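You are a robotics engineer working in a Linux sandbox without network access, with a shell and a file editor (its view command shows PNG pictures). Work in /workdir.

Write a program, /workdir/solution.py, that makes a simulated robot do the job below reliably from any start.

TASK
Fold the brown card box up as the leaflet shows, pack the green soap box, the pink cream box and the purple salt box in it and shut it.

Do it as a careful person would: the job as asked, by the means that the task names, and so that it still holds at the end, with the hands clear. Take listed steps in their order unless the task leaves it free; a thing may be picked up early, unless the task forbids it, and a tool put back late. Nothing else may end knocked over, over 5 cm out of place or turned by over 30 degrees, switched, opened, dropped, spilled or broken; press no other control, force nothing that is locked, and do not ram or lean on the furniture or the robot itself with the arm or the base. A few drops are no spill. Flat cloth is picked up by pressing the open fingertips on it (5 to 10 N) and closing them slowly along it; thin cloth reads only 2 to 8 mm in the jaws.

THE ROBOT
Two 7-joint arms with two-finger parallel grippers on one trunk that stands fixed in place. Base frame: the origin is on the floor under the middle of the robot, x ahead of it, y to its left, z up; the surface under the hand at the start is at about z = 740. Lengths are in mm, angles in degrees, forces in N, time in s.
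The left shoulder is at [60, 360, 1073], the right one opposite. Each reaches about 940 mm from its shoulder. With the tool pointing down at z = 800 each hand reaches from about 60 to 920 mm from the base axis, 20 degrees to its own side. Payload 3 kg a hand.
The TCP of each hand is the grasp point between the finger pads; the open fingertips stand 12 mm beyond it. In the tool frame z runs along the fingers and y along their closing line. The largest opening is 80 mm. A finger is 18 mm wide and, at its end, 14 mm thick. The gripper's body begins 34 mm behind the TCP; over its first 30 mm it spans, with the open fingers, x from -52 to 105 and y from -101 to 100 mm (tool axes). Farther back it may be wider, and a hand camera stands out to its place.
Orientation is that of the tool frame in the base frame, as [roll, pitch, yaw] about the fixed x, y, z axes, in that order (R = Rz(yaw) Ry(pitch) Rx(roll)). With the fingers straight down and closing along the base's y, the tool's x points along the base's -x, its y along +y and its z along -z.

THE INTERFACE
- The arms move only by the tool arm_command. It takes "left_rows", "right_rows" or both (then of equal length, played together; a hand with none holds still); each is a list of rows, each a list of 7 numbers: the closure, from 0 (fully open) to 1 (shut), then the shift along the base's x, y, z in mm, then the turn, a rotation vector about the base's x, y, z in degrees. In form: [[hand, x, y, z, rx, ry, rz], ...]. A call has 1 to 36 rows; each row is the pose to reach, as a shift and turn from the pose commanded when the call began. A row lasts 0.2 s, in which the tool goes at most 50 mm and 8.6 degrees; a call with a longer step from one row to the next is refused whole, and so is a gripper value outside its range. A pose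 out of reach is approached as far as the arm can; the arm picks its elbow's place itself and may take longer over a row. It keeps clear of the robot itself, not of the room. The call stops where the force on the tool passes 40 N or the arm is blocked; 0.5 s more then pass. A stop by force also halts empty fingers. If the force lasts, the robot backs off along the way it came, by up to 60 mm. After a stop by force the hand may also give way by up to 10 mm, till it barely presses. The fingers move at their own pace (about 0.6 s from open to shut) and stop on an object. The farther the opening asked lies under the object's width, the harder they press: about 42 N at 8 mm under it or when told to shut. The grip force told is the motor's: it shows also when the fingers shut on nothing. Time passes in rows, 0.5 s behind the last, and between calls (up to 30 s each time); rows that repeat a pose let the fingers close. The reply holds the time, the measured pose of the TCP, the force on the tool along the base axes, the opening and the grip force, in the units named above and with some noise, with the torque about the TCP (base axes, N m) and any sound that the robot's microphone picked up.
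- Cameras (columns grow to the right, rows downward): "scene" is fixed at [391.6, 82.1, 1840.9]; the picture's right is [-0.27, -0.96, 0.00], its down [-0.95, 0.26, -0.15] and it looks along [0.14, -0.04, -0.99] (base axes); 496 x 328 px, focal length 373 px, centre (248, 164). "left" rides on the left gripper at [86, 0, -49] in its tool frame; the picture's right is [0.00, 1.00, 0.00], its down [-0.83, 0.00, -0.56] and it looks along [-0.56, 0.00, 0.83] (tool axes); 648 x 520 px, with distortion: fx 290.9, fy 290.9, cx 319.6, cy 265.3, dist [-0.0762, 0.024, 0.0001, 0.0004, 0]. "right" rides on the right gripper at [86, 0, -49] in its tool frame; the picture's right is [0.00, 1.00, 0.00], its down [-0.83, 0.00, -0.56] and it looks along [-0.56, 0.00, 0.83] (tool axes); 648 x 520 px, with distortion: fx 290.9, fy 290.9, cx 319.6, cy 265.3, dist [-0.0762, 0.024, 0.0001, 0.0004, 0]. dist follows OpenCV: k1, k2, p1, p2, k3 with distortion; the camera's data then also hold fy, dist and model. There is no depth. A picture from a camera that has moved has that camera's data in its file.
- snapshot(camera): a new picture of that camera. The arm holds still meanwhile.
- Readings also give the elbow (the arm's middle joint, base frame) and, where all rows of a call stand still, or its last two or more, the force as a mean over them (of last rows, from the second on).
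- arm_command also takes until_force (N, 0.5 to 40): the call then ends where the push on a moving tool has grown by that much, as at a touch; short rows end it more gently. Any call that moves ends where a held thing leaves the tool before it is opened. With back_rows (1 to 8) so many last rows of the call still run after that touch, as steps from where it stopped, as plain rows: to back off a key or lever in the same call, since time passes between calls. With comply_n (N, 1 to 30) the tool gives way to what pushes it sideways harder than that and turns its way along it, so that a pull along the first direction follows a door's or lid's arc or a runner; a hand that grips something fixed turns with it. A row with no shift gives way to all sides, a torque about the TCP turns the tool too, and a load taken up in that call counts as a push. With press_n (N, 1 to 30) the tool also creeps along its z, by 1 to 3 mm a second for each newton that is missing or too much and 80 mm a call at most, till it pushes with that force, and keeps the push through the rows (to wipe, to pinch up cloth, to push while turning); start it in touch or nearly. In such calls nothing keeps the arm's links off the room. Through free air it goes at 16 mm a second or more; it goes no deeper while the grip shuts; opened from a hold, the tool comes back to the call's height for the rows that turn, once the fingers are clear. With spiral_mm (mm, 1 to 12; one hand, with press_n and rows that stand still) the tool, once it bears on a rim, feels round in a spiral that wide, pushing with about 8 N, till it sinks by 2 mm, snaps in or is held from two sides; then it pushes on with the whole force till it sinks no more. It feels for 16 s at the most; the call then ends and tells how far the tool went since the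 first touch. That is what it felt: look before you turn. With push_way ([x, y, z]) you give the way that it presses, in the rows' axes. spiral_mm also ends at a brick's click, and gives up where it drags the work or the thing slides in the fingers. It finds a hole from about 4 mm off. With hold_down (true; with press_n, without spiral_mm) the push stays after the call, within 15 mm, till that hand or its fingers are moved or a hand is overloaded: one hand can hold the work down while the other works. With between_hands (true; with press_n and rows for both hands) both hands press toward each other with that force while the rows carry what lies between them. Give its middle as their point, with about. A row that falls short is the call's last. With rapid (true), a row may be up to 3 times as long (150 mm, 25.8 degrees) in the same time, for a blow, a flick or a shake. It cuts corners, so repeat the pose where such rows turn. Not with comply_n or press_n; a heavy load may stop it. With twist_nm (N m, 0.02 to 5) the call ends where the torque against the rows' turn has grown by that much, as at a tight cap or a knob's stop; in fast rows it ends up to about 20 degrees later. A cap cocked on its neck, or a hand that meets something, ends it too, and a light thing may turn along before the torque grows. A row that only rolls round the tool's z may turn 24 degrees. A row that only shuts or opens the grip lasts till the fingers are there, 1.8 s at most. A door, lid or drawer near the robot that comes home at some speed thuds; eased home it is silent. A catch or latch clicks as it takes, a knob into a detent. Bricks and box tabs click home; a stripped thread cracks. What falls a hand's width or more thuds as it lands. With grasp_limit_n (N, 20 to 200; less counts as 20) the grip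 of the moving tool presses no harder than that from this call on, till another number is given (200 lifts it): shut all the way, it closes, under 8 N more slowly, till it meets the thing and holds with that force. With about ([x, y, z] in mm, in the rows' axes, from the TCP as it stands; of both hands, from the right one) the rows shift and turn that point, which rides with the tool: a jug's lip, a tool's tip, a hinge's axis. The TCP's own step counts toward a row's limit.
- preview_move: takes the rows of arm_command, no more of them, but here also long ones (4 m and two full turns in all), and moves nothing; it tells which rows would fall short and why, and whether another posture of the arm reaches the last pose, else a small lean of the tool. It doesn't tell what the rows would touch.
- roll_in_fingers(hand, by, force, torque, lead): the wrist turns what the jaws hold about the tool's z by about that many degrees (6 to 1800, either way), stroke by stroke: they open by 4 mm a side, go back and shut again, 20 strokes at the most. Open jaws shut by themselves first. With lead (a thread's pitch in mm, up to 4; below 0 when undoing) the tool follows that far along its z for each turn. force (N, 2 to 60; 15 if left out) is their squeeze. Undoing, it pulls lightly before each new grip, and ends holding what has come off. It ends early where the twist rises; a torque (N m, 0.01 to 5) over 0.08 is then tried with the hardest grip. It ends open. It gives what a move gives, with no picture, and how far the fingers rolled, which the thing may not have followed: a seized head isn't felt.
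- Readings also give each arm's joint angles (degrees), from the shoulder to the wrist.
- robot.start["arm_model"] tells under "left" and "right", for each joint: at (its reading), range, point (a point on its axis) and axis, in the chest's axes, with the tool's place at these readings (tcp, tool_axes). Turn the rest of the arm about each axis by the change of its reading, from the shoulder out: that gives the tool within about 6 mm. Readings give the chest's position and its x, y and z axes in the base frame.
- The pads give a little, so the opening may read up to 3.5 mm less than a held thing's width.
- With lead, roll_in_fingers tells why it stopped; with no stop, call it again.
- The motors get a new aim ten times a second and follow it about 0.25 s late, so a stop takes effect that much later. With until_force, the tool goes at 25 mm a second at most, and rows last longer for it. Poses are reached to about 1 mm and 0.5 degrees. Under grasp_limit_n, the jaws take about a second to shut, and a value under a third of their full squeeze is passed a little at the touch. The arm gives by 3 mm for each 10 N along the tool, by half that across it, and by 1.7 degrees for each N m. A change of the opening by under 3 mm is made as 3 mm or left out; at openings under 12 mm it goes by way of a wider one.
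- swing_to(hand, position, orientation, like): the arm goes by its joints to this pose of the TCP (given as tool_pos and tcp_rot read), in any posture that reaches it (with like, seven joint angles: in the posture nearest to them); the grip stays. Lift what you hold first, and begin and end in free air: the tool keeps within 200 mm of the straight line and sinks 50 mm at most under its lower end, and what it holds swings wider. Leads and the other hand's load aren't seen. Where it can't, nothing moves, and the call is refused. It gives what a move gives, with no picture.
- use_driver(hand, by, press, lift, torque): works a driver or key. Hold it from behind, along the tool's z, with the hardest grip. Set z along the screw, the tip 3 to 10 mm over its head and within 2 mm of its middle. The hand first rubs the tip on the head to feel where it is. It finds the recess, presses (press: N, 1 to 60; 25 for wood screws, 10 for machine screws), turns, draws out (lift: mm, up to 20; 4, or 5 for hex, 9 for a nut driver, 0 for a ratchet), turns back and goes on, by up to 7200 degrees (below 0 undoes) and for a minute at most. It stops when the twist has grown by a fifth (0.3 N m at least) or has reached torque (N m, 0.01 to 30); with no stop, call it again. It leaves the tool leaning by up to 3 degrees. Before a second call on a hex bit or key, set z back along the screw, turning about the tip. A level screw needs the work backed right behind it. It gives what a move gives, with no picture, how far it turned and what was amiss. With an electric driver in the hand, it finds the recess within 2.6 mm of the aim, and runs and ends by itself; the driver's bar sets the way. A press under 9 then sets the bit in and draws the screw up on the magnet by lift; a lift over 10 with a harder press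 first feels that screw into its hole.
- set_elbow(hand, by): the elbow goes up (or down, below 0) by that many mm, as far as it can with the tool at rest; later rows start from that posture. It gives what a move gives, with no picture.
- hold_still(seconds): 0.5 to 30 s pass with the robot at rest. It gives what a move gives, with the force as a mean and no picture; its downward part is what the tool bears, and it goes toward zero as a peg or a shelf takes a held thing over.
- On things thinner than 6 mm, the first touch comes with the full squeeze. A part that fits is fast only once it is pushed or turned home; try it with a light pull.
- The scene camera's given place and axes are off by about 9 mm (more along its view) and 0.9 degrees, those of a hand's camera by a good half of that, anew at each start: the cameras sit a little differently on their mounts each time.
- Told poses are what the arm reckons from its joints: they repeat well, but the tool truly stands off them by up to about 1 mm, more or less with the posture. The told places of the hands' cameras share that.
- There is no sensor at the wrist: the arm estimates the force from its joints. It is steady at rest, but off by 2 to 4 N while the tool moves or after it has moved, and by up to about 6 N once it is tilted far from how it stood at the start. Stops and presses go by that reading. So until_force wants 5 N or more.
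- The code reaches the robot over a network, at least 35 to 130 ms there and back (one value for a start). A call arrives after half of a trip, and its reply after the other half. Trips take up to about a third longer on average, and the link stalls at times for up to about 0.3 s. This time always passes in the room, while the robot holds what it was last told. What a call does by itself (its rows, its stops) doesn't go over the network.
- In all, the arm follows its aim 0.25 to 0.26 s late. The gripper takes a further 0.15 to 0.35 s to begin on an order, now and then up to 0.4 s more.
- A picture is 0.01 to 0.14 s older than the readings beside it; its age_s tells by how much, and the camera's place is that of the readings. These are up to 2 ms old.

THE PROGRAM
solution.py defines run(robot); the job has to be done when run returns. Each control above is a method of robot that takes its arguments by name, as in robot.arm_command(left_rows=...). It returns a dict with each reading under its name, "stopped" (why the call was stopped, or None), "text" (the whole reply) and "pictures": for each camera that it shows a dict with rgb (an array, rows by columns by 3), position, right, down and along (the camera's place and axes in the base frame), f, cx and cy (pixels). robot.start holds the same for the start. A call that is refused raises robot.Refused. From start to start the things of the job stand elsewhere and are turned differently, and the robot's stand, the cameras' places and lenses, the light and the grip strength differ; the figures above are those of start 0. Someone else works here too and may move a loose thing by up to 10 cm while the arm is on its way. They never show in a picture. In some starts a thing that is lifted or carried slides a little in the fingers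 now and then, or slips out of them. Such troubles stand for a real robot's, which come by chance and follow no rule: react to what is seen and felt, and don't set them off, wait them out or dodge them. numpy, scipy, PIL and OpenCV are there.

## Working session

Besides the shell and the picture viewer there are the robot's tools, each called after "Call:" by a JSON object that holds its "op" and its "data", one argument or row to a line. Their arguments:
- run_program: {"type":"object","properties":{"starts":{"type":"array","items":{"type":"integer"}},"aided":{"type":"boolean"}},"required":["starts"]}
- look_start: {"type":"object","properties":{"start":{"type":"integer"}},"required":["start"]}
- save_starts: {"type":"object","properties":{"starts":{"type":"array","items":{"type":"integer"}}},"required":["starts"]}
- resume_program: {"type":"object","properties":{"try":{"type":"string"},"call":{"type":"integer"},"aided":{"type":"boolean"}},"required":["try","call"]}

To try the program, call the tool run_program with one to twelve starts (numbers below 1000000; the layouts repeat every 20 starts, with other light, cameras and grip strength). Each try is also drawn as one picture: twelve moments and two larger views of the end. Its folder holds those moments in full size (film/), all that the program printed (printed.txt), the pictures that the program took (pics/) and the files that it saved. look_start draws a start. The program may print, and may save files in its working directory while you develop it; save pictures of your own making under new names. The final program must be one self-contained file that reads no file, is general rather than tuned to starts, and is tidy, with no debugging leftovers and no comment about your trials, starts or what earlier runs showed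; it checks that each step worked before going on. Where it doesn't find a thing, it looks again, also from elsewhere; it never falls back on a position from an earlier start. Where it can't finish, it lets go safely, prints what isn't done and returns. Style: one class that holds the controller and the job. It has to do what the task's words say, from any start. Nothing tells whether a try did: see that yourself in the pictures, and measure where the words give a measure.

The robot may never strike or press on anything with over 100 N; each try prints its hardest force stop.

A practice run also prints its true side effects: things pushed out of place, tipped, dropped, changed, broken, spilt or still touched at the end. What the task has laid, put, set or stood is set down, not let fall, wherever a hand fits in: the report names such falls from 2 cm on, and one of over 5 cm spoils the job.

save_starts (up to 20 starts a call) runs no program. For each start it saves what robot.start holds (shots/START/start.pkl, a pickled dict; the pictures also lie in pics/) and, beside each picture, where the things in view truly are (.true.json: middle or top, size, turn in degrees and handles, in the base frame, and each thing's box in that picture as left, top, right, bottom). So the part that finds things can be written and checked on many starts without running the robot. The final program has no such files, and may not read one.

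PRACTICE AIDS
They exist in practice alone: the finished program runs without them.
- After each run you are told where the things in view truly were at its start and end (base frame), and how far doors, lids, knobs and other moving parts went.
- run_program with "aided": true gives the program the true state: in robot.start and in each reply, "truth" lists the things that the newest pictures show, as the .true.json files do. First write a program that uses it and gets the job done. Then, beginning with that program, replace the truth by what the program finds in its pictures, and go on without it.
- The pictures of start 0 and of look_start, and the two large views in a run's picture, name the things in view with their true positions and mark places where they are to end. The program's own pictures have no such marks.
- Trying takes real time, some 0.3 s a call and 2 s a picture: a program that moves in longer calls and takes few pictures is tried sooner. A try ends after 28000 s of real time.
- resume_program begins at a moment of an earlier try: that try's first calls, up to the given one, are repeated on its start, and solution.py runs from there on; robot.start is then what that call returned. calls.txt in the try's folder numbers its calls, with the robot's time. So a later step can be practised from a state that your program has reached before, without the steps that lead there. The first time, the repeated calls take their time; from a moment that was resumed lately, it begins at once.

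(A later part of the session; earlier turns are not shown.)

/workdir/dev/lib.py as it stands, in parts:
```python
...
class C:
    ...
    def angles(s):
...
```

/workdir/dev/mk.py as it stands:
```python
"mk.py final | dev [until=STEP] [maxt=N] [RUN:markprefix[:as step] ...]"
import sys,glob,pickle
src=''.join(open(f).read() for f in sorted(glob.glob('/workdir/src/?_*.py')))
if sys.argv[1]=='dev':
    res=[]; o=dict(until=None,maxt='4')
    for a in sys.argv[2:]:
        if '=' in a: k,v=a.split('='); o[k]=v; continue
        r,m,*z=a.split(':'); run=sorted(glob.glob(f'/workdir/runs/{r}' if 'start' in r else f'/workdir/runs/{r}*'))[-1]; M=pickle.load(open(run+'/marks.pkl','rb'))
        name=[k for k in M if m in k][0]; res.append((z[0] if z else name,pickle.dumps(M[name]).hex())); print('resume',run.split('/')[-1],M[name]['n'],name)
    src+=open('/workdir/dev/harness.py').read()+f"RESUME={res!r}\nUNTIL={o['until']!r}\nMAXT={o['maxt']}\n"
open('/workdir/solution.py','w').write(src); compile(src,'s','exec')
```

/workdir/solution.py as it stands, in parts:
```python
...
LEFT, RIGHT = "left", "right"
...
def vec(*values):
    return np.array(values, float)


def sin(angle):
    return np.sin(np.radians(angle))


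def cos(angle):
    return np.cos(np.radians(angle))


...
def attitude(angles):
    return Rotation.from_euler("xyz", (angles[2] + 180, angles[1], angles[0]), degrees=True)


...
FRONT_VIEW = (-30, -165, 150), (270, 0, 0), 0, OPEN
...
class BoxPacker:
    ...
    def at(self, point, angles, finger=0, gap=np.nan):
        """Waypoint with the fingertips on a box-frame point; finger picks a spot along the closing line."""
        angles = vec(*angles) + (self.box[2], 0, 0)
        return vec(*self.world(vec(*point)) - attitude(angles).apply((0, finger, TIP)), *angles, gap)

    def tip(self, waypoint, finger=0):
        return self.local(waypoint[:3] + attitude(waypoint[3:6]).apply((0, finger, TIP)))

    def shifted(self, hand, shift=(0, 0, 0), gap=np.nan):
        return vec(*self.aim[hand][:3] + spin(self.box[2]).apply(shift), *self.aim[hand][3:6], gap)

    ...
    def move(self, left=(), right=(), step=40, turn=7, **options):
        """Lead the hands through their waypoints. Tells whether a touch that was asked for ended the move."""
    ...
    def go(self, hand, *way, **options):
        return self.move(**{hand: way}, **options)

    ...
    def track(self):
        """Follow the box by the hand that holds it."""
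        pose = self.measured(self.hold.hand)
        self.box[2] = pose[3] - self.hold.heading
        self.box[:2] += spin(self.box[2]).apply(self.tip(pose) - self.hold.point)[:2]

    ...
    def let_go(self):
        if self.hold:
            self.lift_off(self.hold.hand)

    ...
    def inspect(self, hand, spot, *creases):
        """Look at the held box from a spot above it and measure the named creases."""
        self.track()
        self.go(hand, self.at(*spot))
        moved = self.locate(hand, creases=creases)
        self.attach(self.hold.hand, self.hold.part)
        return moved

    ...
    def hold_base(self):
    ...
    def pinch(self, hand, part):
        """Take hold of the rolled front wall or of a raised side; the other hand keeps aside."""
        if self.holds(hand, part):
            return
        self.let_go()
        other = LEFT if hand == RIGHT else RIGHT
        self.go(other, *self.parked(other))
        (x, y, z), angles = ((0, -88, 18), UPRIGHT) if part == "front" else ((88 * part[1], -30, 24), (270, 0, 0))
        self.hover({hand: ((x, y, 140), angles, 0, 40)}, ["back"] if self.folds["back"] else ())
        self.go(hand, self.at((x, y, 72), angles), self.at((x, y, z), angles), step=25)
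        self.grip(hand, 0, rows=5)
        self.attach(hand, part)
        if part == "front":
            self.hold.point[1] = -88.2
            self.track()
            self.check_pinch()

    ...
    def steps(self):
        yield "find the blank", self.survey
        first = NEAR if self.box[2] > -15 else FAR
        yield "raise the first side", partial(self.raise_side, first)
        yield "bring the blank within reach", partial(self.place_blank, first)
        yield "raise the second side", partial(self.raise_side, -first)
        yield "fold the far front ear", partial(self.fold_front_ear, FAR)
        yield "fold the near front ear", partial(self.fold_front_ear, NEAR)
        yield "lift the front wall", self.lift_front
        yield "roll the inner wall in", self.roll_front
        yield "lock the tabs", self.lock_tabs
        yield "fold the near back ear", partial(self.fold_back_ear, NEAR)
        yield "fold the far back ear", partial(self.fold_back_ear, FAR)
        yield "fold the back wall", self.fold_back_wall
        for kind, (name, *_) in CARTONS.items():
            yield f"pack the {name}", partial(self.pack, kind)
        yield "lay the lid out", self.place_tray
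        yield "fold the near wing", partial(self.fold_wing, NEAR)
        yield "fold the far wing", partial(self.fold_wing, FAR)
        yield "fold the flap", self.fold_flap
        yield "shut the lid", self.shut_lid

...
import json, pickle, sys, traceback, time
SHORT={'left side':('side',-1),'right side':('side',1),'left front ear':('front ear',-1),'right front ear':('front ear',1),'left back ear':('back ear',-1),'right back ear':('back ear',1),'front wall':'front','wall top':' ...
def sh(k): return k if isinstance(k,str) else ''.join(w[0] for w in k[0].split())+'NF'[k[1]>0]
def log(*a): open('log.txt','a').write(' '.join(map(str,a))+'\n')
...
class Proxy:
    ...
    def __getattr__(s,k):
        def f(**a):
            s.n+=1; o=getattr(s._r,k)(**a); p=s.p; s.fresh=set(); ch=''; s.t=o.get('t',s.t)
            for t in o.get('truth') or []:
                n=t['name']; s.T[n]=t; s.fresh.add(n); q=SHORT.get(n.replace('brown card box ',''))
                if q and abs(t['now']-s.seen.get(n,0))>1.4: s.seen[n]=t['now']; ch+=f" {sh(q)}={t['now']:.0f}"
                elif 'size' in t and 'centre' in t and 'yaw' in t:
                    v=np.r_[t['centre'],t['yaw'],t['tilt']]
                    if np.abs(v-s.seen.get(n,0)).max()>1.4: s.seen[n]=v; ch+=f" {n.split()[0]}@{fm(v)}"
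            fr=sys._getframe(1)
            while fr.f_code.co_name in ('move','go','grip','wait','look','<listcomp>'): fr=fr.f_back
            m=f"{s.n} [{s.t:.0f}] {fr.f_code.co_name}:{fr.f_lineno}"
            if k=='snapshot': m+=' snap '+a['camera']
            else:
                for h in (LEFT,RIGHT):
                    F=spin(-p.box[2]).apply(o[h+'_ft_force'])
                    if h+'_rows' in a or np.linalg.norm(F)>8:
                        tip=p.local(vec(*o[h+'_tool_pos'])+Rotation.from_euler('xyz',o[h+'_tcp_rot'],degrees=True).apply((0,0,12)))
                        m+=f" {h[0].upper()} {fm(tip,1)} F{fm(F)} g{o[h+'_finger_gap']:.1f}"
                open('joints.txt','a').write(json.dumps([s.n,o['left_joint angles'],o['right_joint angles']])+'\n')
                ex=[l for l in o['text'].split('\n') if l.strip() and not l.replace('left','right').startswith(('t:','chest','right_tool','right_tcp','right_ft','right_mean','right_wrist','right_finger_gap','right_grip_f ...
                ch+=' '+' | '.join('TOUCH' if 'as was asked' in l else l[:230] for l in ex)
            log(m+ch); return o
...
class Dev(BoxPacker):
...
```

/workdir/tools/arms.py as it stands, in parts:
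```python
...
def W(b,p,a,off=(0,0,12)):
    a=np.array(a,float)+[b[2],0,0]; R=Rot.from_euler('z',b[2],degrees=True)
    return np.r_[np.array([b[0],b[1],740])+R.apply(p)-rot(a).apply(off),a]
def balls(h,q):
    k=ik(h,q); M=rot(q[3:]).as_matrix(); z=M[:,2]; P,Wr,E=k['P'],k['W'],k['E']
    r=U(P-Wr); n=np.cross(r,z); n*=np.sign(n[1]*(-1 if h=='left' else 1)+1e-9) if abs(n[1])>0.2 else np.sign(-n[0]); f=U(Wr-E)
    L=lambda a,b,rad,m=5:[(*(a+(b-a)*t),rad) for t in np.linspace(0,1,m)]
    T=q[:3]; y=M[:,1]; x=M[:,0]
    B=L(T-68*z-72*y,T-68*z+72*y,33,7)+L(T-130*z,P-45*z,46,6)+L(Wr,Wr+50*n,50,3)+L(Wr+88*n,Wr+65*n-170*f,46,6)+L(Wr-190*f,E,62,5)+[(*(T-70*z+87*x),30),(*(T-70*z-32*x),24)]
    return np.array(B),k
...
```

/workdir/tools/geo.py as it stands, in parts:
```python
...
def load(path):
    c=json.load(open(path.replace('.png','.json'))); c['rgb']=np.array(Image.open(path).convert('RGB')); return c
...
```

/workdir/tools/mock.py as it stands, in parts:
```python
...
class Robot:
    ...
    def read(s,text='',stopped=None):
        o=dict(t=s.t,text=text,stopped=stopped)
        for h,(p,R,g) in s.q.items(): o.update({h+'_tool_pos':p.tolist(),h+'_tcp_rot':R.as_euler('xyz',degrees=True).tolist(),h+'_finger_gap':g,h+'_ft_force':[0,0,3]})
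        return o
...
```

```bash
cd /workdir; sed -n '/fold the near wing/,/fold the far/p' runs/049_start21/log.txt | cut -c1-200; sed -n '/raise the first/,$p' runs/049_start21/log.txt | sed -n '11,22p' | cut -c1-200; sed -n '/raise the first/,$p' runs/049_start24/log.txt | grep -A1 "peel:714" | cut -c1-200
```

```text
--- fold the near wing (call 227)
228 [383] peel:697 L -150.0,288.3,21.3 F-1,-2,-0 g0.0 R -0.5,163.1,3.3 F-3,-2,14 g76.0 
229 [384] peel:700 L -150.4,287.9,9.8 F-1,-2,-1 g0.0 R -0.5,163.1,3.3 F-3,-2,14 g76.0 
230 [385] peel:701 L -149.1,287.6,3.9 F-1,-2,-0 g0.0 TOUCH
231 [387] peel:709 L -149.3,287.5,3.9 F-1,-2,-0 g0.0 R -0.5,163.1,3.2 F-3,-2,17 g76.0 
232 [389] peel:714 L -125.2,290.5,40.0 F-9,3,-0 g0.0 R 3.7,162.8,3.7 F9,-0,13 g74.9 brown@545,-141,741,-3,0 green@515,-109,754,-93,0 pink@552,-179,754,-3,0 purple@585,-113,754,-3,0 wN=32 lid=4 
233 [394] fold_up:732 L -55.5,287.5,15.6 F0,-4,5 g0.0 R -1.3,162.6,3.2 F6,-1,14 g75.1 brown@538,-144,742,-6,0 green@510,-110,754,-96,0 pink@543,-182,754,-6,0 purple@579,-117,754,-6,0 wN=160 lid=0 
234 [398] fold_up:734 R -1.5,162.7,3.2 F7,-1,13 g75.1 
235 [400] fold_up:735 L -121.5,289.3,84.6 F-1,-1,-1 g0.0 R -2.4,162.8,3.2 F6,-1,13 g75.1 wN=93 
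236 [402] inspect:615 L -0.2,341.2,150.4 F0,-2,0 g79.9 R -0.6,163.0,3.2 F5,-1,14 g75.2 
237 [402] locate:446 snap left
   LOCATE moved 18.2 537.7,-143.6,-5.8 err 0.7,0.1,-0.1 wN 94/93 0.2s
--- fold the far wing (call 237)
   LOCATE moved 0.7 622.2,94.7,5.0 err 0.6,1.1,-0.1 0.1s
18 [21] peel:697 L 0.0,83.6,4.3 F-6,1,17 g79.7 R -162.1,-71.8,20.9 F0,1,0 g0.0 
19 [22] peel:700 L 0.0,83.6,4.3 F-7,1,18 g79.7 R -162.4,-71.7,7.0 F-1,1,-1 g0.0 
20 [24] peel:701 R -162.3,-72.3,0.4 F1,1,0 g0.0 TOUCH
21 [25] peel:709 L -0.2,83.5,4.2 F-1,2,17 g79.9 R -161.8,-71.9,0.7 F-0,1,-0 g0.0 
22 [27] peel:714 L 1.8,83.7,4.4 F2,0,16 g79.9 R -129.2,-72.0,43.1 F-1,1,-0 g0.0 brown@626,94,741,6,0 sN=6 
23 [31] fold_up:732 L 0.8,84.4,4.2 F4,2,17 g79.9 R -55.0,-71.6,19.4 F0,2,1 g0.0 brown@631,96,741,8,0 
24 [37] fold_up:734 L 0.7,84.3,4.2 F4,2,16 g79.9 
25 [39] fold_up:735 L 0.5,84.2,4.2 F4,1,15 g79.9 R -130.2,-71.9,84.5 F0,3,-1 g0.0 
26 [40] inspect:615 L -0.2,83.7,4.2 F3,2,16 g79.9 R -29.4,-165.5,150.0 F-0,2,1 g79.9 
27 [40] locate:446 snap right
   LOCATE moved 7.7 631.4,96.5,7.9 err 0.5,1.0,-0.3 sN 7/7 feN -1/0 0.2s
22 [29] peel:714 L 0.1,85.9,3.6 F0,1,18 g80.0 R -130.0,-72.0,43.0 F0,1,-3 g0.0 brown@518,196,741,-2,0 
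23 [33] fold_up:732 L -1.0,86.1,3.6 F0,-0,18 g80.0 R -56.1,-72.5,18.6 F1,1,1 g0.0 
--
45 [63] peel:714 L 1.8,85.7,3.7 F2,-1,18 g80.0 R -129.8,-71.8,43.5 F-0,1,-0 g0.0 brown@520,196,741,-1,0 
46 [67] fold_up:732 L 0.3,85.6,3.7 F1,-1,19 g80.0 R -55.4,-71.8,19.4 F-0,0,-1 g0.0 
--
68 [96] peel:714 L 2.5,85.3,3.5 F-1,0,21 g80.0 R -129.5,-71.7,43.4 F0,-0,-0 g0.0 brown@522,196,741,0,0 
69 [100] fold_up:732 L 1.2,85.2,3.5 F-1,0,21 g80.0 R -55.2,-71.6,18.5 F2,-1,0 g0.0 
```

```bash
cd /workdir; python - <<'EOF'
p='dev/mk.py'; s=open(p).read()
s=s.replace("o=dict(until=None,maxt='4')","o=dict(until=None,maxt='4',exp=None)")
s=s.replace("open('/workdir/solution.py'","    if o['exp']: src+=open(f\"/workdir/dev/{o['exp']}.py\").read()\nopen('/workdir/solution.py'")
open(p,'w').write(s)
EOF
cat > dev/x1.py <<'EOF'
def X(s,name): 
    T=s.robot.T; return T['brown card box '+name]
def trial(s,side,press,pre,dip,lean,lvl,rowwise=False,arc=(0.1,3,8,12)):
    s.hold_base(); hand=RIGHT; crease=vec(86.5*side,-72); outward=vec(side,0); width=58.5; angles=(270,0,0)
    facing = np.sign(attitude(angles).apply((0, -1, 0))[:2] @ outward)
    spot=lambda out,z: s.at((*crease + out * outward, z), (*angles[:2], lean * facing), 14 * facing, gap=0)
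    s.track(); s.go(hand, spot(width + 5, 85), spot(width + 3, 20), spot(width+3,6),step=30)
    touched=s.go(hand, spot(width + 3, - 3), step=1.5, until_force=5)
    depth=(press-s.reading['left_ft_force'][2])/2.6
    s.move([s.shifted(LEFT,(outward[0]-0.25*depth,0,-depth))],[s.shifted(hand,(0,0,lvl))],step=4)
    level = s.tip(s.aim[hand], 14 * facing)[2]; s.track()
    way = [spot(width, level), spot(width - pre, level - dip)]+[spot((width - pre) * cos(a), level + width * sin(a) - 0.1 * a) for a in arc]
    log('TRIAL',side,press,pre,dip,lean,lvl)
    def rep():
        s.robot.snapshot(camera=RIGHT); t=X(s,'left side' if side<0 else 'right side'); log('   >>',t['now'],t['pivot'],X(s,'front wall')['now'] if 'brown card box front wall' in s.robot.T else '')
    if rowwise:
        rep()
        for w in way: s.go(hand,w,step=10); rep()
    else: s.go(hand,*way,step=10); rep()
    s.go(hand,spot(width+6,18),spot(width+6,90)); s.inspect(RIGHT,FRONT_VIEW); s.let_go()
def steps(s):
    yield "find the blank", s.survey
    yield "a", partial(trial,s,-1,24,7,-0.5,1.5,0.4,True)
    yield "b", partial(trial,s,-1,24,7,-0.5,1.5,0.4)
    yield "c", partial(trial,s,-1,34,7,-0.5,1.5,0.4)
    yield "d", partial(trial,s,-1,34,7,-0.5,1.5,0.4,True)
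    yield "e", partial(trial,s,-1,34,5,-0.5,1.5,0.4)
    yield "f", partial(trial,s,-1,34,7,-0.5,5,0.4)
    yield "g", partial(trial,s,1,24,7,1,1.5,0.4,True)
Dev.steps=steps
EOF
python dev/mk.py dev exp=x1; python - <<'EOF'
import json,glob
t=json.load(open(glob.glob('/workdir/shots/4/pics/*left.true.json')[0])); print([x for x in (t if isinstance(t,list) else t['things']) if 'side' in x['name']][:1])
EOF
```

```text
[{'name': 'brown card box inside', 'top': [515.0, 198.0, 743.0], 'size': [146.0, 146.0], 'yaw': -2.0}]
```

Call:
{"op": "run_program", "data": {
  "starts": [24,21],
  "aided": true
}}

```text
start 24: the program ran to its end; ended at 173 s after 178 calls; force stops 0; side effects: none; picture: runs/050_start24/film.png
truly, at the start (base frame, mm): brown card box middle [514.0, 197.0, 741.0], turned -2.0 degrees; green soap box middle [382.0, -138.0, 751.0], turned -79.0 degrees; brown card box inside top [515.0, 198.0, 743.0], turned -2.0 degrees; pink cream box middle [592.0, -130.0, 751.0], turned 94.0 degrees; purple salt box middle [754.0, -129.0, 751.0], turned 71.0 degrees; brown card box back wall middle [520.0, 317.0, 741.0], turned to -0.0 degrees (shut 90.0, open 0.0); brown card box right back ear middle [635.0, 309.0, 741.0], turned to 0.0 degrees (shut 90.0, open 0.0); brown card box right side middle [630.0, 192.0, 741.0], turned to -0.0 degrees (shut 90.0, open 0.0); brown card box left back ear middle [404.0, 319.0, 741.0], turned to 0.0 degrees (shut 90.0, open 0.0); brown card box left side middle [399.0, 202.0, 741.0], turned to 0.0 degrees (shut 90.0, open 0.0); brown card box lid middle [524.0, 433.0, 741.0], turned to 0.0 degrees (shut 90.0, open 0.0); brown card box right lid wing middle [629.0, 432.0, 741.0], turned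 to 0.0 degrees (shut 90.0, open 0.0); brown card box front wall middle [509.0, 76.0, 741.0], turned to -0.0 degrees (shut 90.0, open 0.0); brown card box left lid wing middle [420.0, 441.0, 741.0], turned to 0.0 degrees (shut 90.0, open 0.0); brown card box right front ear middle [625.0, 74.0, 741.0], turned to -0.0 degrees (shut 90.0, open 0.0); brown card box wall top middle [508.0, 44.0, 741.0], turned to -0.0 degrees (shut 90.0, open 0.0)
truly, at the end (base frame, mm): brown card box middle [516.0, 196.0, 742.0], turned -1.0 degrees; green soap box middle [382.0, -138.0, 751.0], turned -79.0 degrees; brown card box inside top [516.0, 198.0, 743.0], turned -1.0 degrees; pink cream box middle [592.0, -130.0, 751.0], turned 94.0 degrees; purple salt box middle [754.0, -129.0, 751.0], turned 71.0 degrees; brown card box left lid wing middle [416.0, 438.0, 742.0], turned to 0.1 degrees (shut 90.0, open 0.0); brown card box lid flap middle [523.0, 543.0, 741.0], turned to -0.0 degrees (shut 90.0, open 0.0); brown card box lid middle [520.0, 432.0, 741.0], turned to 0.0 degrees (shut 90.0, open 0.0); brown card box left back ear middle [403.0, 316.0, 742.0], turned to 0.1 degrees (shut 90.0, open 0.0); brown card box back wall middle [518.0, 317.0, 742.0], turned to -0.0 degrees (shut 90.0, open 0.0); brown card box right lid wing middle [625.0, 434.0, 742.0], turned to 0.1 degrees (shut 90.0, open 0.0); brown card box right back ear middle [634.0, 312.0, 742.0], turned to 0.1 degrees (shut 90.0, open 0.0); brown card box left side middle [400.0, 198.0, 742.0], turned to 0.0 degrees (shut 90.0, open 0.0)
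truly, parts that move: brown card box back wall turns from 90 (shut) to 0 (open) degrees: -0 at the start, -0 to -0 on the way, -0 at the end; brown card box right back ear turns from 90 (shut) to 0 (open) degrees: 0 at the start, 0 to 0.1 on the way, 0.1 at the end; brown card box right side turns from 90 (shut) to 0 (open) degrees: -0 at the start, -0 to 10.3 on the way, 0 at the end; brown card box left back ear turns from 90 (shut) to 0 (open) degrees: 0 at the start, 0 to 0.1 on the way, 0.1 at the end; brown card box left side turns from 90 (shut) to 0 (open) degrees: 0 at the start, 0 to 9.1 on the way, 0 at the end; brown card box lid turns from 90 (shut) to 0 (open) degrees: 0 at the start, 0 to 0.1 on the way, 0 at the end; brown card box right lid wing turns from 90 (shut) to 0 (open) degrees: 0 at the start, 0 to 0.1 on the way, 0.1 at the end; brown card box front wall turns from 90 (shut) to 0 (open) degrees: -0 at the start, -0 to -0 on the way, 0 at the end
The box is folded, packed and shut.

start 21: the program ran to its end; ended at 194 s after 190 calls; force stops 0; side effects: none; picture: runs/050_start21/film.png
truly, at the start (base frame, mm): brown card box middle [621.0, 94.0, 741.0], turned 5.0 degrees; green soap box middle [593.0, -253.0, 751.0], turned -24.0 degrees; brown card box inside top [621.0, 95.0, 743.0], turned 5.0 degrees; pink cream box middle [478.0, -146.0, 751.0], turned 80.0 degrees; purple salt box middle [718.0, -182.0, 751.0], turned -3.0 degrees; brown card box back wall middle [610.0, 214.0, 741.0], turned to -0.0 degrees (shut 90.0, open 0.0); brown card box right back ear middle [726.0, 221.0, 741.0], turned to 0.0 degrees (shut 90.0, open 0.0); brown card box right side middle [737.0, 104.0, 741.0],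 turned to -0.0 degrees (shut 90.0, open 0.0); brown card box lid middle [600.0, 329.0, 741.0], turned to 0.0 degrees (shut 90.0, open 0.0); brown card box left back ear middle [496.0, 200.0, 741.0], turned to 0.0 degrees (shut 90.0, open 0.0); brown card box right lid wing middle [704.0, 342.0, 741.0], turned to 0.0 degrees (shut 90.0, open 0.0); brown card box left side middle [506.0, 83.0, 741.0], turned to -0.0 degrees (shut 90.0, open 0.0); brown card box left lid wing middle [495.0, 323.0, 741.0], turned to 0.0 degrees (shut 90.0, open 0.0); brown card box front wall middle [632.0, -27.0, 741.0], turned to -0.0 degrees (shut 90.0, open 0.0); brown card box right front ear middle [747.0, -13.0, 741.0], turned to -0.0 degrees (shut 90.0, open 0.0); brown card box wall top middle [635.0, -59.0, 741.0], turned to -0.0 degrees (shut 90.0, open 0.0)
truly, at the end (base frame, mm): brown card box middle [634.0, 91.0, 741.0], turned 9.0 degrees; green soap box middle [593.0, -253.0, 751.0], turned -24.0 degrees; brown card box inside top [633.0, 93.0, 743.0], turned 9.0 degrees; pink cream box middle [478.0, -146.0, 751.0], turned 80.0 degrees; purple salt box middle [718.0, -182.0, 751.0], turned -3.0 degrees; brown card box left lid wing middle [494.0, 312.0, 742.0], turned to 0.1 degrees (shut 90.0, open 0.0); brown card box lid flap middle [581.0, 434.0, 741.0], turned to -0.0 degrees (shut 90.0, open 0.0); brown card box lid middle [598.0, 324.0, 742.0], turned to 0.0 degrees (shut 90.0, open 0.0); brown card box left back ear middle [502.0, 190.0, 742.0], turned to 0.1 degrees (shut 90.0, open 0.0); brown card box back wall middle [615.0, 210.0, 741.0], turned to 0.0 degrees (shut 90.0, open 0.0); brown card box right lid wing middle [701.0, 344.0, 742.0], turned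 to 0.1 degrees (shut 90.0, open 0.0); brown card box left front ear middle [537.0, -43.0, 742.0], turned to 0.0 degrees (shut 90.0, open 0.0); brown card box left side middle [519.0, 73.0, 742.0], turned to 0.0 degrees (shut 90.0, open 0.0); brown card box right back ear middle [730.0, 225.0, 742.0], turned to 0.1 degrees (shut 90.0, open 0.0)
truly, parts that move: brown card box back wall turns from 90 (shut) to 0 (open) degrees: -0 at the start, -0 to -0 on the way, 0 at the end; brown card box right back ear turns from 90 (shut) to 0 (open) degrees: 0 at the start, 0 to 0.1 on the way, 0.1 at the end; brown card box right side turns from 90 (shut) to 0 (open) degrees: -0 at the start, -0 to 0.1 on the way, 0.1 at the end; brown card box lid turns from 90 (shut) to 0 (open) degrees: 0 at the start, 0 to 0 on the way, 0 at the end; brown card box left back ear turns from 90 (shut) to 0 (open) degrees: 0 at the start, 0 to 0.1 on the way, 0.1 at the end; brown card box right lid wing turns from 90 (shut) to 0 (open) degrees: 0 at the start, 0 to 0.1 on the way, 0.1 at the end; brown card box left side turns from 90 (shut) to 0 (open) degrees: -0 at the start, -0 to 9 on the way, 0 at the end; brown card box left lid wing turns from 90 (shut) to 0 (open) degrees: 0 at the start, 0 to 0.1 on the way, 0.1 at the end
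Trouble trying to g: a pose was out of reach.
Trouble trying to g: a pose was out of reach.
Trouble trying to g: a pose was out of reach.
Not done: g.
```

```bash
cd /workdir; for n in 24 21; do grep -B1 "TRIAL\|>>" runs/050_start$n/log.txt | grep -v "^--\| snap " > /dev/null; awk '/TRIAL/{print prev; print; next} /trial:/{prev=$0} />>/{print prev, $0}' runs/050_start$n/log.txt | sed 's/trial:[0-9]*//; s/ g[0-9.]*//g; s/^[0-9]* \[[0-9]*\]//; s/brown@[^ ]*//' | cut -c1-140; echo; done
```

```text
  L 0.4,85.2,3.5 F-2,0,21 R -162.5,-72.4,0.9 F-1,2,-2 
TRIAL -1 24 7 -0.5 1.5 0.4
  L 0.4,85.2,3.5 F-2,0,21 R -162.5,-72.4,0.9 F-1,2,-2     >> 0.0 [428.0, 200.0, 741.0] 0.0
  L 0.4,85.3,3.5 F-2,1,21 R -158.9,-72.3,1.1 F1,2,-2     >> 0.0 [428.0, 200.0, 741.0] -0.0
  L 1.4,85.7,3.5 F1,1,20 R -154.1,-72.8,1.2 F-6,-2,0      >> -0.0 [430.0, 200.0, 741.0] -0.0
  L 1.4,85.7,3.5 F1,1,20 R -154.1,-72.8,1.2 F-6,-1,0     >> -0.0 [430.0, 200.0, 741.0] -0.0
  L 1.6,85.7,3.5 F1,1,20 R -153.6,-72.9,2.4 F-5,-1,-1     >> 1.2 [430.0, 200.0, 741.0] -0.0
  L 1.7,85.6,3.5 F1,1,20 R -153.2,-73.3,6.6 F-2,0,-2 sN=5     >> 5.4 [430.0, 200.0, 741.0] -0.0
  L 1.8,85.6,3.5 F1,1,20 R -152.5,-73.3,9.3 F-4,-3,-2 sN=8     >> 8.1 [431.0, 200.0, 741.0] -0.0
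  L 0.5,85.4,3.4 F-3,1,20 R -162.3,-72.7,0.8 F1,-0,-2 
TRIAL -1 24 7 -0.5 1.5 0.4
  L 1.5,85.5,3.5 F-0,1,20 R -153.1,-72.7,9.6 F-5,-4,-4  sN=8     >> 8.4 [432.0, 199.0, 741.0] 0.0
  L 0.4,85.5,3.4 F-3,2,28 R -162.0,-72.1,1.3 F0,0,1 
TRIAL -1 34 7 -0.5 1.5 0.4
  L 0.9,84.8,3.6 F-1,2,27 R -153.6,-72.9,10.0 F-5,-1,-3 sN=9     >> 8.7 [432.0, 198.0, 741.0] 0.0
  L -0.1,85.2,3.4 F-4,3,29 R -162.9,-72.0,0.8 F1,-1,0 
TRIAL -1 34 7 -0.5 1.5 0.4
  L -0.1,85.2,3.4 F-4,3,29 R -162.9,-72.0,0.8 F1,-1,0     >> 0.0 [431.0, 198.0, 741.0] 0.0
  L 0.4,85.4,3.4 F-4,3,30 R -159.2,-72.1,0.9 F1,-0,-1     >> 0.0 [431.0, 198.0, 741.0] 0.0
  L 0.6,85.4,3.4 F-3,2,29 R -155.4,-72.3,1.3 F-7,-2,-0     >> 0.0 [431.0, 198.0, 741.0] 0.0
  L 0.7,85.4,3.4 F-3,2,29 R -155.2,-72.5,1.3 F-7,-2,0     >> 0.0 [431.0, 198.0, 741.0] 0.0
  L 0.9,85.3,3.4 F-3,2,29 R -155.0,-72.6,2.8 F-6,-0,-3     >> 1.3 [432.0, 198.0, 741.0] 0.0
  L 1.1,85.4,3.5 F-2,2,29 R -154.2,-72.7,7.2 F-6,-3,-2 sN=6     >> 5.7 [432.0, 197.0, 741.0] 0.0
  L 1.2,85.3,3.5 F-2,2,29 R -153.5,-72.9,9.7 F-8,-4,-2 sN=8     >> 8.4 [432.0, 197.0, 741.0] 0.0
  L 0.2,85.0,3.4 F-3,5,30 R -162.1,-72.7,0.7 F1,-2,-1 
TRIAL -1 34 5 -0.5 1.5 0.4
  L 0.5,85.1,3.4 F-1,4,29 R -154.8,-73.2,9.4 F-6,-1,-4 sN=8     >> 8.1 [432.0, 197.0, 741.0] 0.0
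  L 0.3,85.2,3.5 F-4,1,29 R -162.1,-72.3,1.4 F0,0,-0 
TRIAL -1 34 7 -0.5 5 0.4
  L 1.1,85.4,3.5 F-2,1,28 R -153.9,-72.6,11.1 F-4,-1,-3 sN=9     >> 9.1 [432.0, 196.0, 741.0] 0.0
  L 0.6,84.6,3.4 F-7,1,22 R 161.6,-72.1,1.0 F2,1,-1 
TRIAL 1 24 7 1 1.5 0.4
  L 0.6,84.6,3.4 F-7,1,22 R 161.6,-72.1,1.0 F2,1,-1     >> 0.0 [604.0, 196.0, 741.0] 0.0
  L 0.2,84.8,3.4 F-7,1,22 R 158.9,-72.3,0.9 F0,0,-1     >> 0.0 [604.0, 196.0, 741.0] 0.0
  L 0.1,84.7,3.4 F-7,1,22 R 154.9,-74.1,1.7 F8,-2,-1      >> 0.4 [603.0, 194.0, 741.0] 0.0
  L 0.2,84.7,3.4 F-8,1,22 R 154.9,-74.1,1.6 F9,-1,-1     >> 0.5 [603.0, 194.0, 741.0] 0.0
  L 0.2,84.7,3.4 F-8,1,22 R 155.1,-74.1,3.9 F8,-1,-3 sF=3     >> 3.1 [603.0, 194.0, 741.0] 0.0
  L 0.2,84.7,3.4 F-8,1,22 R 154.3,-74.0,8.5 F9,-3,-2 sF=8     >> 7.5 [603.0, 194.0, 741.0] 0.0
  L 0.1,84.7,3.4 F-8,1,22 R 154.2,-74.2,11.3 F10,-2,-3 sF=10     >> 10.3 [603.0, 194.0, 741.0] 0.0

  L 0.2,84.4,4.2 F-2,2,17 R -162.6,-72.2,0.4 F0,1,2  
TRIAL -1 24 7 -0.5 1.5 0.4
  L 0.2,84.4,4.2 F-2,2,17 R -162.6,-72.2,0.4 F0,1,2      >> 0.0 [536.0, 85.0, 741.0] 0.0
  L -0.2,84.6,4.2 F-2,2,18 R -159.0,-71.3,0.8 F-1,0,1     >> 0.0 [536.0, 85.0, 741.0] 0.0
  L 0.8,84.4,4.2 F1,1,16 R -155.2,-72.5,0.6 F-8,-2,2      >> -0.0 [539.0, 85.0, 741.0] -0.0
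  L 0.8,84.5,4.2 F1,1,16 R -155.1,-72.5,0.6 F-8,-2,2     >> -0.0 [539.0, 85.0, 741.0] -0.0
  L 1.0,84.5,4.2 F2,2,16 R -154.4,-72.8,1.8 F-8,-3,-1     >> 1.1 [539.0, 85.0, 741.0] -0.0
  L 1.0,84.5,4.2 F2,2,16 R -154.4,-72.7,6.1 F-5,-3,-3 sN=5     >> 5.5 [539.0, 85.0, 741.0] -0.0
  L 1.1,84.5,4.2 F2,1,16 R -153.6,-72.7,9.5 F-5,-1,-2 sN=9     >> 8.7 [539.0, 85.0, 741.0] -0.0
  L 0.0,84.6,4.2 F-3,-0,16 R -162.7,-72.1,0.4 F-1,1,-1 
TRIAL -1 24 7 -0.5 1.5 0.4
  L 1.6,84.9,4.2 F2,-0,16 R -153.1,-73.4,9.1 F-5,-2,-3  sN=8     >> 8.5 [542.0, 84.0, 741.0] -0.0
  L 0.6,84.2,4.2 F-2,3,23 R -162.5,-72.0,0.6 F-2,1,-0 
TRIAL -1 34 7 -0.5 1.5 0.4
  L 1.3,84.4,4.1 F1,2,22 R -154.5,-73.2,9.8 F-7,-0,-4  sN=9     >> 8.7 [544.0, 83.0, 741.0] 0.0
  L -0.0,84.8,4.2 F-3,1,24 R -162.8,-71.6,0.7 F-1,0,-0 
TRIAL -1 34 7 -0.5 1.5 0.4
  L -0.0,84.8,4.2 F-3,1,24 R -162.8,-71.6,0.7 F-1,0,-0     >> 0.0 [542.0, 82.0, 741.0] 0.0
  L 0.0,84.8,4.2 F-3,1,24 R -159.1,-72.0,1.3 F-2,1,-1     >> 0.0 [542.0, 82.0, 741.0] 0.0
  L 1.0,84.6,4.2 F0,1,23 R -155.4,-73.3,1.1 F-12,-3,4      >> -0.0 [544.0, 82.0, 741.0] 0.0
  L 1.1,84.6,4.2 F0,0,22 R -155.3,-73.3,1.1 F-12,-2,4     >> -0.0 [544.0, 82.0, 741.0] 0.0
  L 1.2,84.6,4.2 F-0,1,23 R -155.1,-73.6,1.6 F-10,-1,0     >> 0.4 [545.0, 82.0, 741.0] 0.0
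  L 1.4,84.5,4.2 F1,1,22 R -154.4,-73.7,6.3 F-7,-2,-1 sN=5     >> 5.2 [545.0, 82.0, 741.0] 0.0
  L 1.4,84.5,4.2 F0,1,23 R -153.5,-73.7,10.1 F-7,-3,-2 sN=9     >> 9.0 [545.0, 82.0, 741.0] 0.0
  L 0.8,84.9,4.2 F-4,2,25 R -162.5,-71.7,0.5 F-1,2,0 
TRIAL -1 34 5 -0.5 1.5 0.4
  L 1.6,84.5,4.3 F-1,1,23 R -155.8,-73.2,9.3 F-7,-1,-4 sN=8     >> 8.4 [546.0, 80.0, 741.0] 0.0
  L 0.3,84.9,4.0 F-4,2,25 R -161.9,-71.6,1.9 F-0,2,0 
TRIAL -1 34 7 -0.5 5 0.4
  L 1.3,85.1,4.2 F0,2,23 R -154.3,-73.3,10.2 F-8,-4,-3  sN=8     >> 8.0 [548.0, 79.0, 741.0] 0.0
```

```bash
cd /workdir/tools; cat arms.py; sed -n '/fold the near wing/,$p' ../runs/049_start39/log.txt | sed -n '1,11p;36,52p' | cut -c1-230
```

```text
"sphere model of both arms from the analytic IK"
from ik import *
def W(b,p,a,off=(0,0,12)):
    a=np.array(a,float)+[b[2],0,0]; R=Rot.from_euler('z',b[2],degrees=True)
    return np.r_[np.array([b[0],b[1],740])+R.apply(p)-rot(a).apply(off),a]
def balls(h,q):
    k=ik(h,q); M=rot(q[3:]).as_matrix(); z=M[:,2]; P,Wr,E=k['P'],k['W'],k['E']
    r=U(P-Wr); n=np.cross(r,z); n*=np.sign(n[1]*(-1 if h=='left' else 1)+1e-9) if abs(n[1])>0.2 else np.sign(-n[0]); f=U(Wr-E)
    L=lambda a,b,rad,m=5:[(*(a+(b-a)*t),rad) for t in np.linspace(0,1,m)]
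    T=q[:3]; y=M[:,1]; x=M[:,0]
    B=L(T-68*z-72*y,T-68*z+72*y,33,7)+L(T-130*z,P-45*z,46,6)+L(Wr,Wr+50*n,50,3)+L(Wr+88*n,Wr+65*n-170*f,46,6)+L(Wr-190*f,E,62,5)+[(*(T-70*z+87*x),30),(*(T-70*z-32*x),24)]
    return np.array(B),k
def gap(qL,qR):
    A,a=balls('left',qL); B,b=balls('right',qR)
    D=np.linalg.norm(A[:,None,:3]-B[None,:,:3],axis=2)-A[:,3:]-B[None,:,3]
    return D.min(),a,b
def show(tag,qL,qR):
    d,a,b=gap(qL,qR); return f"{tag} d={d:.0f} L{a['j4']:.0f}/{a['j6']:.0f} R{b['j4']:.0f}/{b['j6']:.0f}"
--- fold the near wing (call 219)
220 [364] peel:697 L -150.6,288.5,20.3 F-3,-0,2 g0.0 R 2.6,162.6,3.6 F-3,-3,16 g75.9 
221 [364] peel:700 L -150.4,288.4,9.9 F-3,0,-0 g0.0 R 2.6,162.6,3.6 F-2,-3,16 g75.9 
222 [366] peel:701 L -150.4,288.6,4.0 F-2,-1,-1 g0.0 TOUCH
223 [367] peel:709 L -150.6,288.5,4.0 F-2,-1,-1 g0.0 R 2.6,162.5,3.5 F-4,-4,21 g76.1 
224 [370] peel:714 L -120.9,287.5,40.9 F-2,1,2 g0.0 R 5.7,163.0,4.0 F5,-2,18 g75.7 brown@440,-260,741,-7,0 green@413,-225,754,83,0 pink@446,-300,754,-6,0 purple@480,-234,754,-6,0 wN=15 
225 [374] fold_up:732 L -56.4,286.8,14.2 F-5,-0,5 g0.0 R 2.3,162.9,4.0 F5,-1,18 g75.5 wN=166 
226 [379] fold_up:734 R 2.2,162.9,4.0 F4,-1,18 g75.5 
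227 [381] fold_up:735 L -121.0,287.8,84.9 F-2,-1,2 g0.0 R 2.1,163.0,4.0 F4,-2,18 g75.5 wN=97 
228 [382] inspect:615 L -116.7,289.2,86.8 F-2,1,3 g79.6 R 2.5,162.5,4.0 F4,-2,18 g75.7 left hand out of reach, approached as far as the arm can: row 1 (row 1: the arm would meet the other arm; short by 32.0 mm and 3.0 degrees)
   TROUBLE a pose was out of reach
250 [410] inspect:615 L 0.1,340.1,149.8 F-2,-2,1 g79.6 R -0.7,163.2,3.7 F-5,-3,16 g76.1 
251 [410] locate:446 snap left
   LOCATE moved 1.2 438.3,-259.4,-6.4 err -0.5,-0.2,-0.0 0.1s
252 [412] peel:697 L -150.1,288.2,20.7 F-3,0,2 g0.0 R 0.6,163.2,3.7 F-5,-2,16 g76.1 
253 [412] peel:700 L -150.3,287.9,9.5 F-5,0,1 g0.0 R 0.6,163.2,3.7 F-4,-3,16 g76.1 
254 [414] peel:701 L -149.3,288.2,6.6 F-5,0,2 g0.0 TOUCH
255 [415] peel:700 L -155.1,287.4,9.1 F-4,1,1 g0.0 
256 [416] peel:701 L -154.3,287.9,8.0 F-5,1,2 g0.0 TOUCH
257 [417] peel:709 L -154.8,287.9,8.3 F-4,0,1 g0.0 R 0.4,163.1,3.5 F-3,-4,24 g76.1 
258 [420] peel:714 L -121.2,288.3,44.7 F-2,-2,-1 g0.0 R 0.5,163.2,3.5 F-3,-4,24 g76.1 
259 [424] fold_up:732 L -61.8,288.0,24.2 F-1,-0,4 g0.0 wN=151 stopped in row 17 (left hand): the arm was blocked (hand on something outside); the commanded pose is now the measured one
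   TROUBLE a move was cut short (stopped in row 17 (left hand): the arm was blocked (hand on something outside); the commanded pose is now the measured one)
260 [425] lift_off:595 L -62.4,288.2,48.3 F-3,-1,2 g0.0 brown@438,-259,741,-7,0 wN=122 
261 [426] lift_off:596 L -61.7,288.1,107.3 F-2,0,2 g0.0 wN=97 left hand out of reach, approached as far as the arm can: row 3 (row 3: the arm would meet the other arm; short by 21.0 mm and 0.0 degrees)
262 [428] lift_off:594 R 0.5,163.3,4.0 F-0,1,1 g75.9 
263 [429] lift_off:595 R 0.2,162.8,28.2 F-1,1,-1 g76.1 
264 [430] lift_off:596 R 0.7,163.5,129.0 F-1,-0,-2 g76.1 
```

```bash
cd /workdir/tools; cat > t6.py <<'EOF'
from arms import *
def s(tag,b,L,R):
    qL,qR=W(b,*L),W(b,*R); A,a=balls('left',qL); B,bb=balls('right',qR)
    D=np.linalg.norm(A[:,None,:3]-B[None,:,:3],axis=2)-A[:,3:]-B[None,:,3]; i,j=np.unravel_index(D.argmin(),D.shape)
    nm=['palm']*7+['flange']*6+['wrist']*3+['brkt']*6+['fore']*5+['cam','back']
    print(tag,f'{D.min():.0f}',nm[i],nm[j],'EL',a['E'].round(),'ER',bb['E'].round())
HB=((0,85,4),(180,-8,0))
s('27 refuse',(609,166,-9),HB,((-159,-76,88),(270,0,0)))
s('33 refuse',(590,206,-12),HB,((-139,-90,98),(270,0,0)))
s('27 ok',(615,166,-7),HB,((-161,-72,85),(270,0,0)))
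s('24 ok',(514,197,-2),HB,((-161,-72,85),(270,0,0)))
s('31 ok',(508,233,6),HB,((-161,-72,85),(270,0,0)))
for t in (0,10,20):
  for z in (0,40,85): s(f'33 t{t} z{z}',(590,206,-12),HB,((-163,-72,z),(270,t,0)))
HL=((0,163,4),(270,4,0))
s('39 refuse',(438,-259,-7),((-117,289,87),(90,19,0)),HL)
s('39 ok',(438,-259,-7),((-121,288,85),(90,21,0)),HL)
s('39 view ok',(438,-259,-7),((0,340,150),(90,5,0)),HL)
s('39 block',(438,-259,-7),((-62,288,24),(90,21,0)),HL)
s('39 refuse2',(438,-259,-7),((-62,288,107),(90,21,0)),HL)
s('21 peel end',(541,-141,-3),((-125,290,40),(90,21,0)),HL)
s('21 bend end',(541,-141,-3),((-55,288,15),(90,21,0)),HL)
EOF
python t6.py; python - <<'EOF'
import json
for l in open('/workdir/runs/049_start39/joints.txt'):
    j=json.loads(l)
    if j[0] in (227,228,259): print(j)
EOF
```

```text
27 refuse 6 brkt flange EL [ 315.  310. 1271.] ER [ 202. -182. 1308.]
33 refuse 1 brkt flange EL [ 310.  327. 1281.] ER [ 200. -172. 1300.]
27 ok 7 brkt flange EL [ 316.  311. 1269.] ER [ 205. -182. 1305.]
24 ok 17 brkt flange EL [ 274.  324. 1317.] ER [ 166. -181. 1325.]
31 ok 24 brkt flange EL [ 268.  340. 1324.] ER [ 169. -174. 1318.]
33 t0 z0 8 brkt flange EL [ 310.  327. 1281.] ER [ 215. -129. 1243.]
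33 t0 z40 -5 brkt flange EL [ 310.  327. 1281.] ER [ 207. -142. 1267.]
33 t0 z85 -12 brkt flange EL [ 310.  327. 1281.] ER [ 196. -158. 1290.]
33 t10 z0 45 brkt flange EL [ 310.  327. 1281.] ER [ 211. -132. 1251.]
33 t10 z40 36 brkt flange EL [ 310.  327. 1281.] ER [ 202. -147. 1276.]
33 t10 z85 29 brkt flange EL [ 310.  327. 1281.] ER [ 191. -166. 1301.]
33 t20 z0 84 brkt flange EL [ 310.  327. 1281.] ER [ 198. -122. 1249.]
33 t20 z40 73 brkt flange EL [ 310.  327. 1281.] ER [ 192. -141. 1277.]
33 t20 z85 44 brkt palm EL [ 310.  327. 1281.] ER [ 183. -164. 1303.]
39 refuse 20 brkt brkt EL [ 143.  261. 1373.] ER [ 238. -235. 1316.]
39 ok 19 brkt brkt EL [ 143.  260. 1373.] ER [ 238. -235. 1316.]
39 view ok 77 brkt brkt EL [ 164.  292. 1375.] ER [ 238. -235. 1316.]
39 block 71 back back EL [ 294.  244. 1269.] ER [ 238. -235. 1316.]
39 refuse2 31 brkt brkt EL [ 159.  267. 1370.] ER [ 238. -235. 1316.]
21 peel end 13 brkt brkt EL [ 207.  275. 1352.] ER [ 273. -195. 1258.]
21 bend end 12 brkt brkt EL [ 255.  266. 1318.] ER [ 273. -195. 1258.]
[227, [-19.6, 19.1, 62.1, 157.4, 16.4, 1.4, -72.3], [56.2, 29.6, -17.1, 137.1, 45.5, 15.8, -87.4]]
[228, [-19.8, 18.5, 62.1, 156.9, 16.3, 2.6, -72.2], [56.3, 29.6, -17.1, 137.1, 45.5, 15.8, -87.3]]
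[259, [-1.0, 31.3, 38.9, 145.5, 17.2, -0.2, -81.4], [56.2, 29.2, -16.9, 137.7, 43.6, 15.4, -84.3]]
```

```bash
cd /workdir/tools; cat ik.py | cut -c1-220; python - <<'EOF'
import pickle
s=pickle.load(open('/workdir/shots/4/start.pkl','rb'))
import json
m=s['arm_model']['left']
for j in m['joints'] if isinstance(m,dict) and 'joints' in m else []: print(j)
print({k:v for k,v in m.items() if k!='joints'} if isinstance(m,dict) else m)
EOF
```

```text
"elbow-up analytic IK (arm plane vertical); returns J4, J5, J6, J7 in the robot's conventions and points"
import numpy as np
from scipy.spatial.transform import Rotation as Rot
def rot(a): return Rot.from_euler('xyz',[a[2]+180,a[1],a[0]],degrees=True)
SH={'left':np.array([60,360,1073.]),'right':np.array([60,-360,1073.])}
U=lambda v:v/np.linalg.norm(v)
def ik(h,q):
    S=SH[h]; M=rot(q[3:]).as_matrix(); z=M[:,2]; P=np.array(q[:3])-206.8*z
    r=P-S; r[2]=0; r=U(r-z*(r@z)); a,b=326.6,392.8
    for i in range(40):
        W=P-88*r; d=np.linalg.norm(W-S); dd=min(d,a+b-0.01); e=U(W-S); up=U(np.array([0,0,1.])-e*e[2])
        ca=(a*a+dd*dd-b*b)/(2*a*dd); E=S+a*(ca*e+np.sqrt(max(0,1-ca*ca))*up); n=np.cross(up,e)
        f=Rot.from_rotvec(n*np.radians(12.1)).apply(U(W-E))
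        r2=f-z*(f@z); r2=U(r2)*(1 if r2@r>0 else -1); r=U(r+0.4*r2)
    j4=206.8-np.degrees(np.arccos(np.clip((a*a+b*b-dd*dd)/(2*a*b),-1,1)))
    j6=np.degrees(np.arctan2(f@r,f@z)); n6=np.cross(r,z); j5=np.degrees(np.arctan2(np.cross(n,n6)@f,n@n6))
    j7=np.degrees(np.arctan2(r@M[:,1],-r@M[:,0]))
    return dict(d=d,j4=j4,j5=j5,j6=j6,j7=j7,E=E,W=W,P=P)
if __name__=='__main__':
    for h,q in (('left',(518.5,341.3,864.2,181.6,-8.5,0.3)),('right',(529.5,55.5,769.2,182,0.2,-0.7)),('left',(590,272.1,1007.5,180,0,0)),('left',(412,244,763,90,12,-20)),('left',(343,246,768,90,12,-20))):
        print({k:np.round(v).tolist() for k,v in ik(h,np.array(q,float)).items()})
{'at': [7.79, -1.03, 4.65, 129.96, 0.09, 51.0, 12.42], 'range': [[-164.0, 164.0], [-99.0, 99.0], [-164.0, 164.0], [6.0, 174.0], [-164.0, 164.0], [-33.0, 179.0], [-209.0, 119.0]], 'point': [[60.0, 360.0, 0.0], [60.0, 360.0, 0.0], [54.4, 360.8, 315.9], [134.9, 343.0, 317.4], [477.3, 267.7, 140.3], [477.3, 267.7, 140.3], [563.4, 248.9, 33.4]], 'axis': [[0.0, 0.0, -1.0], [0.1355, 0.9908, 0.0], [0.0178, -0.0024, -0.9998], [0.2154, 0.9765, 0.0015], [-0.7599, 0.1667, 0.6283], [0.2144, 0.9767, 0.0002], [-0.0012, 0.0, 1.0]], 'slides': [False, False, False, False, False, False, False], 'tcp': [563.5, 248.9, -66.6], 'tool_axes': [[-1.0, -0.0006, -0.0012], [-0.0006, 1.0, 0.0], [0.0012, 0.0, -1.0]]}
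```

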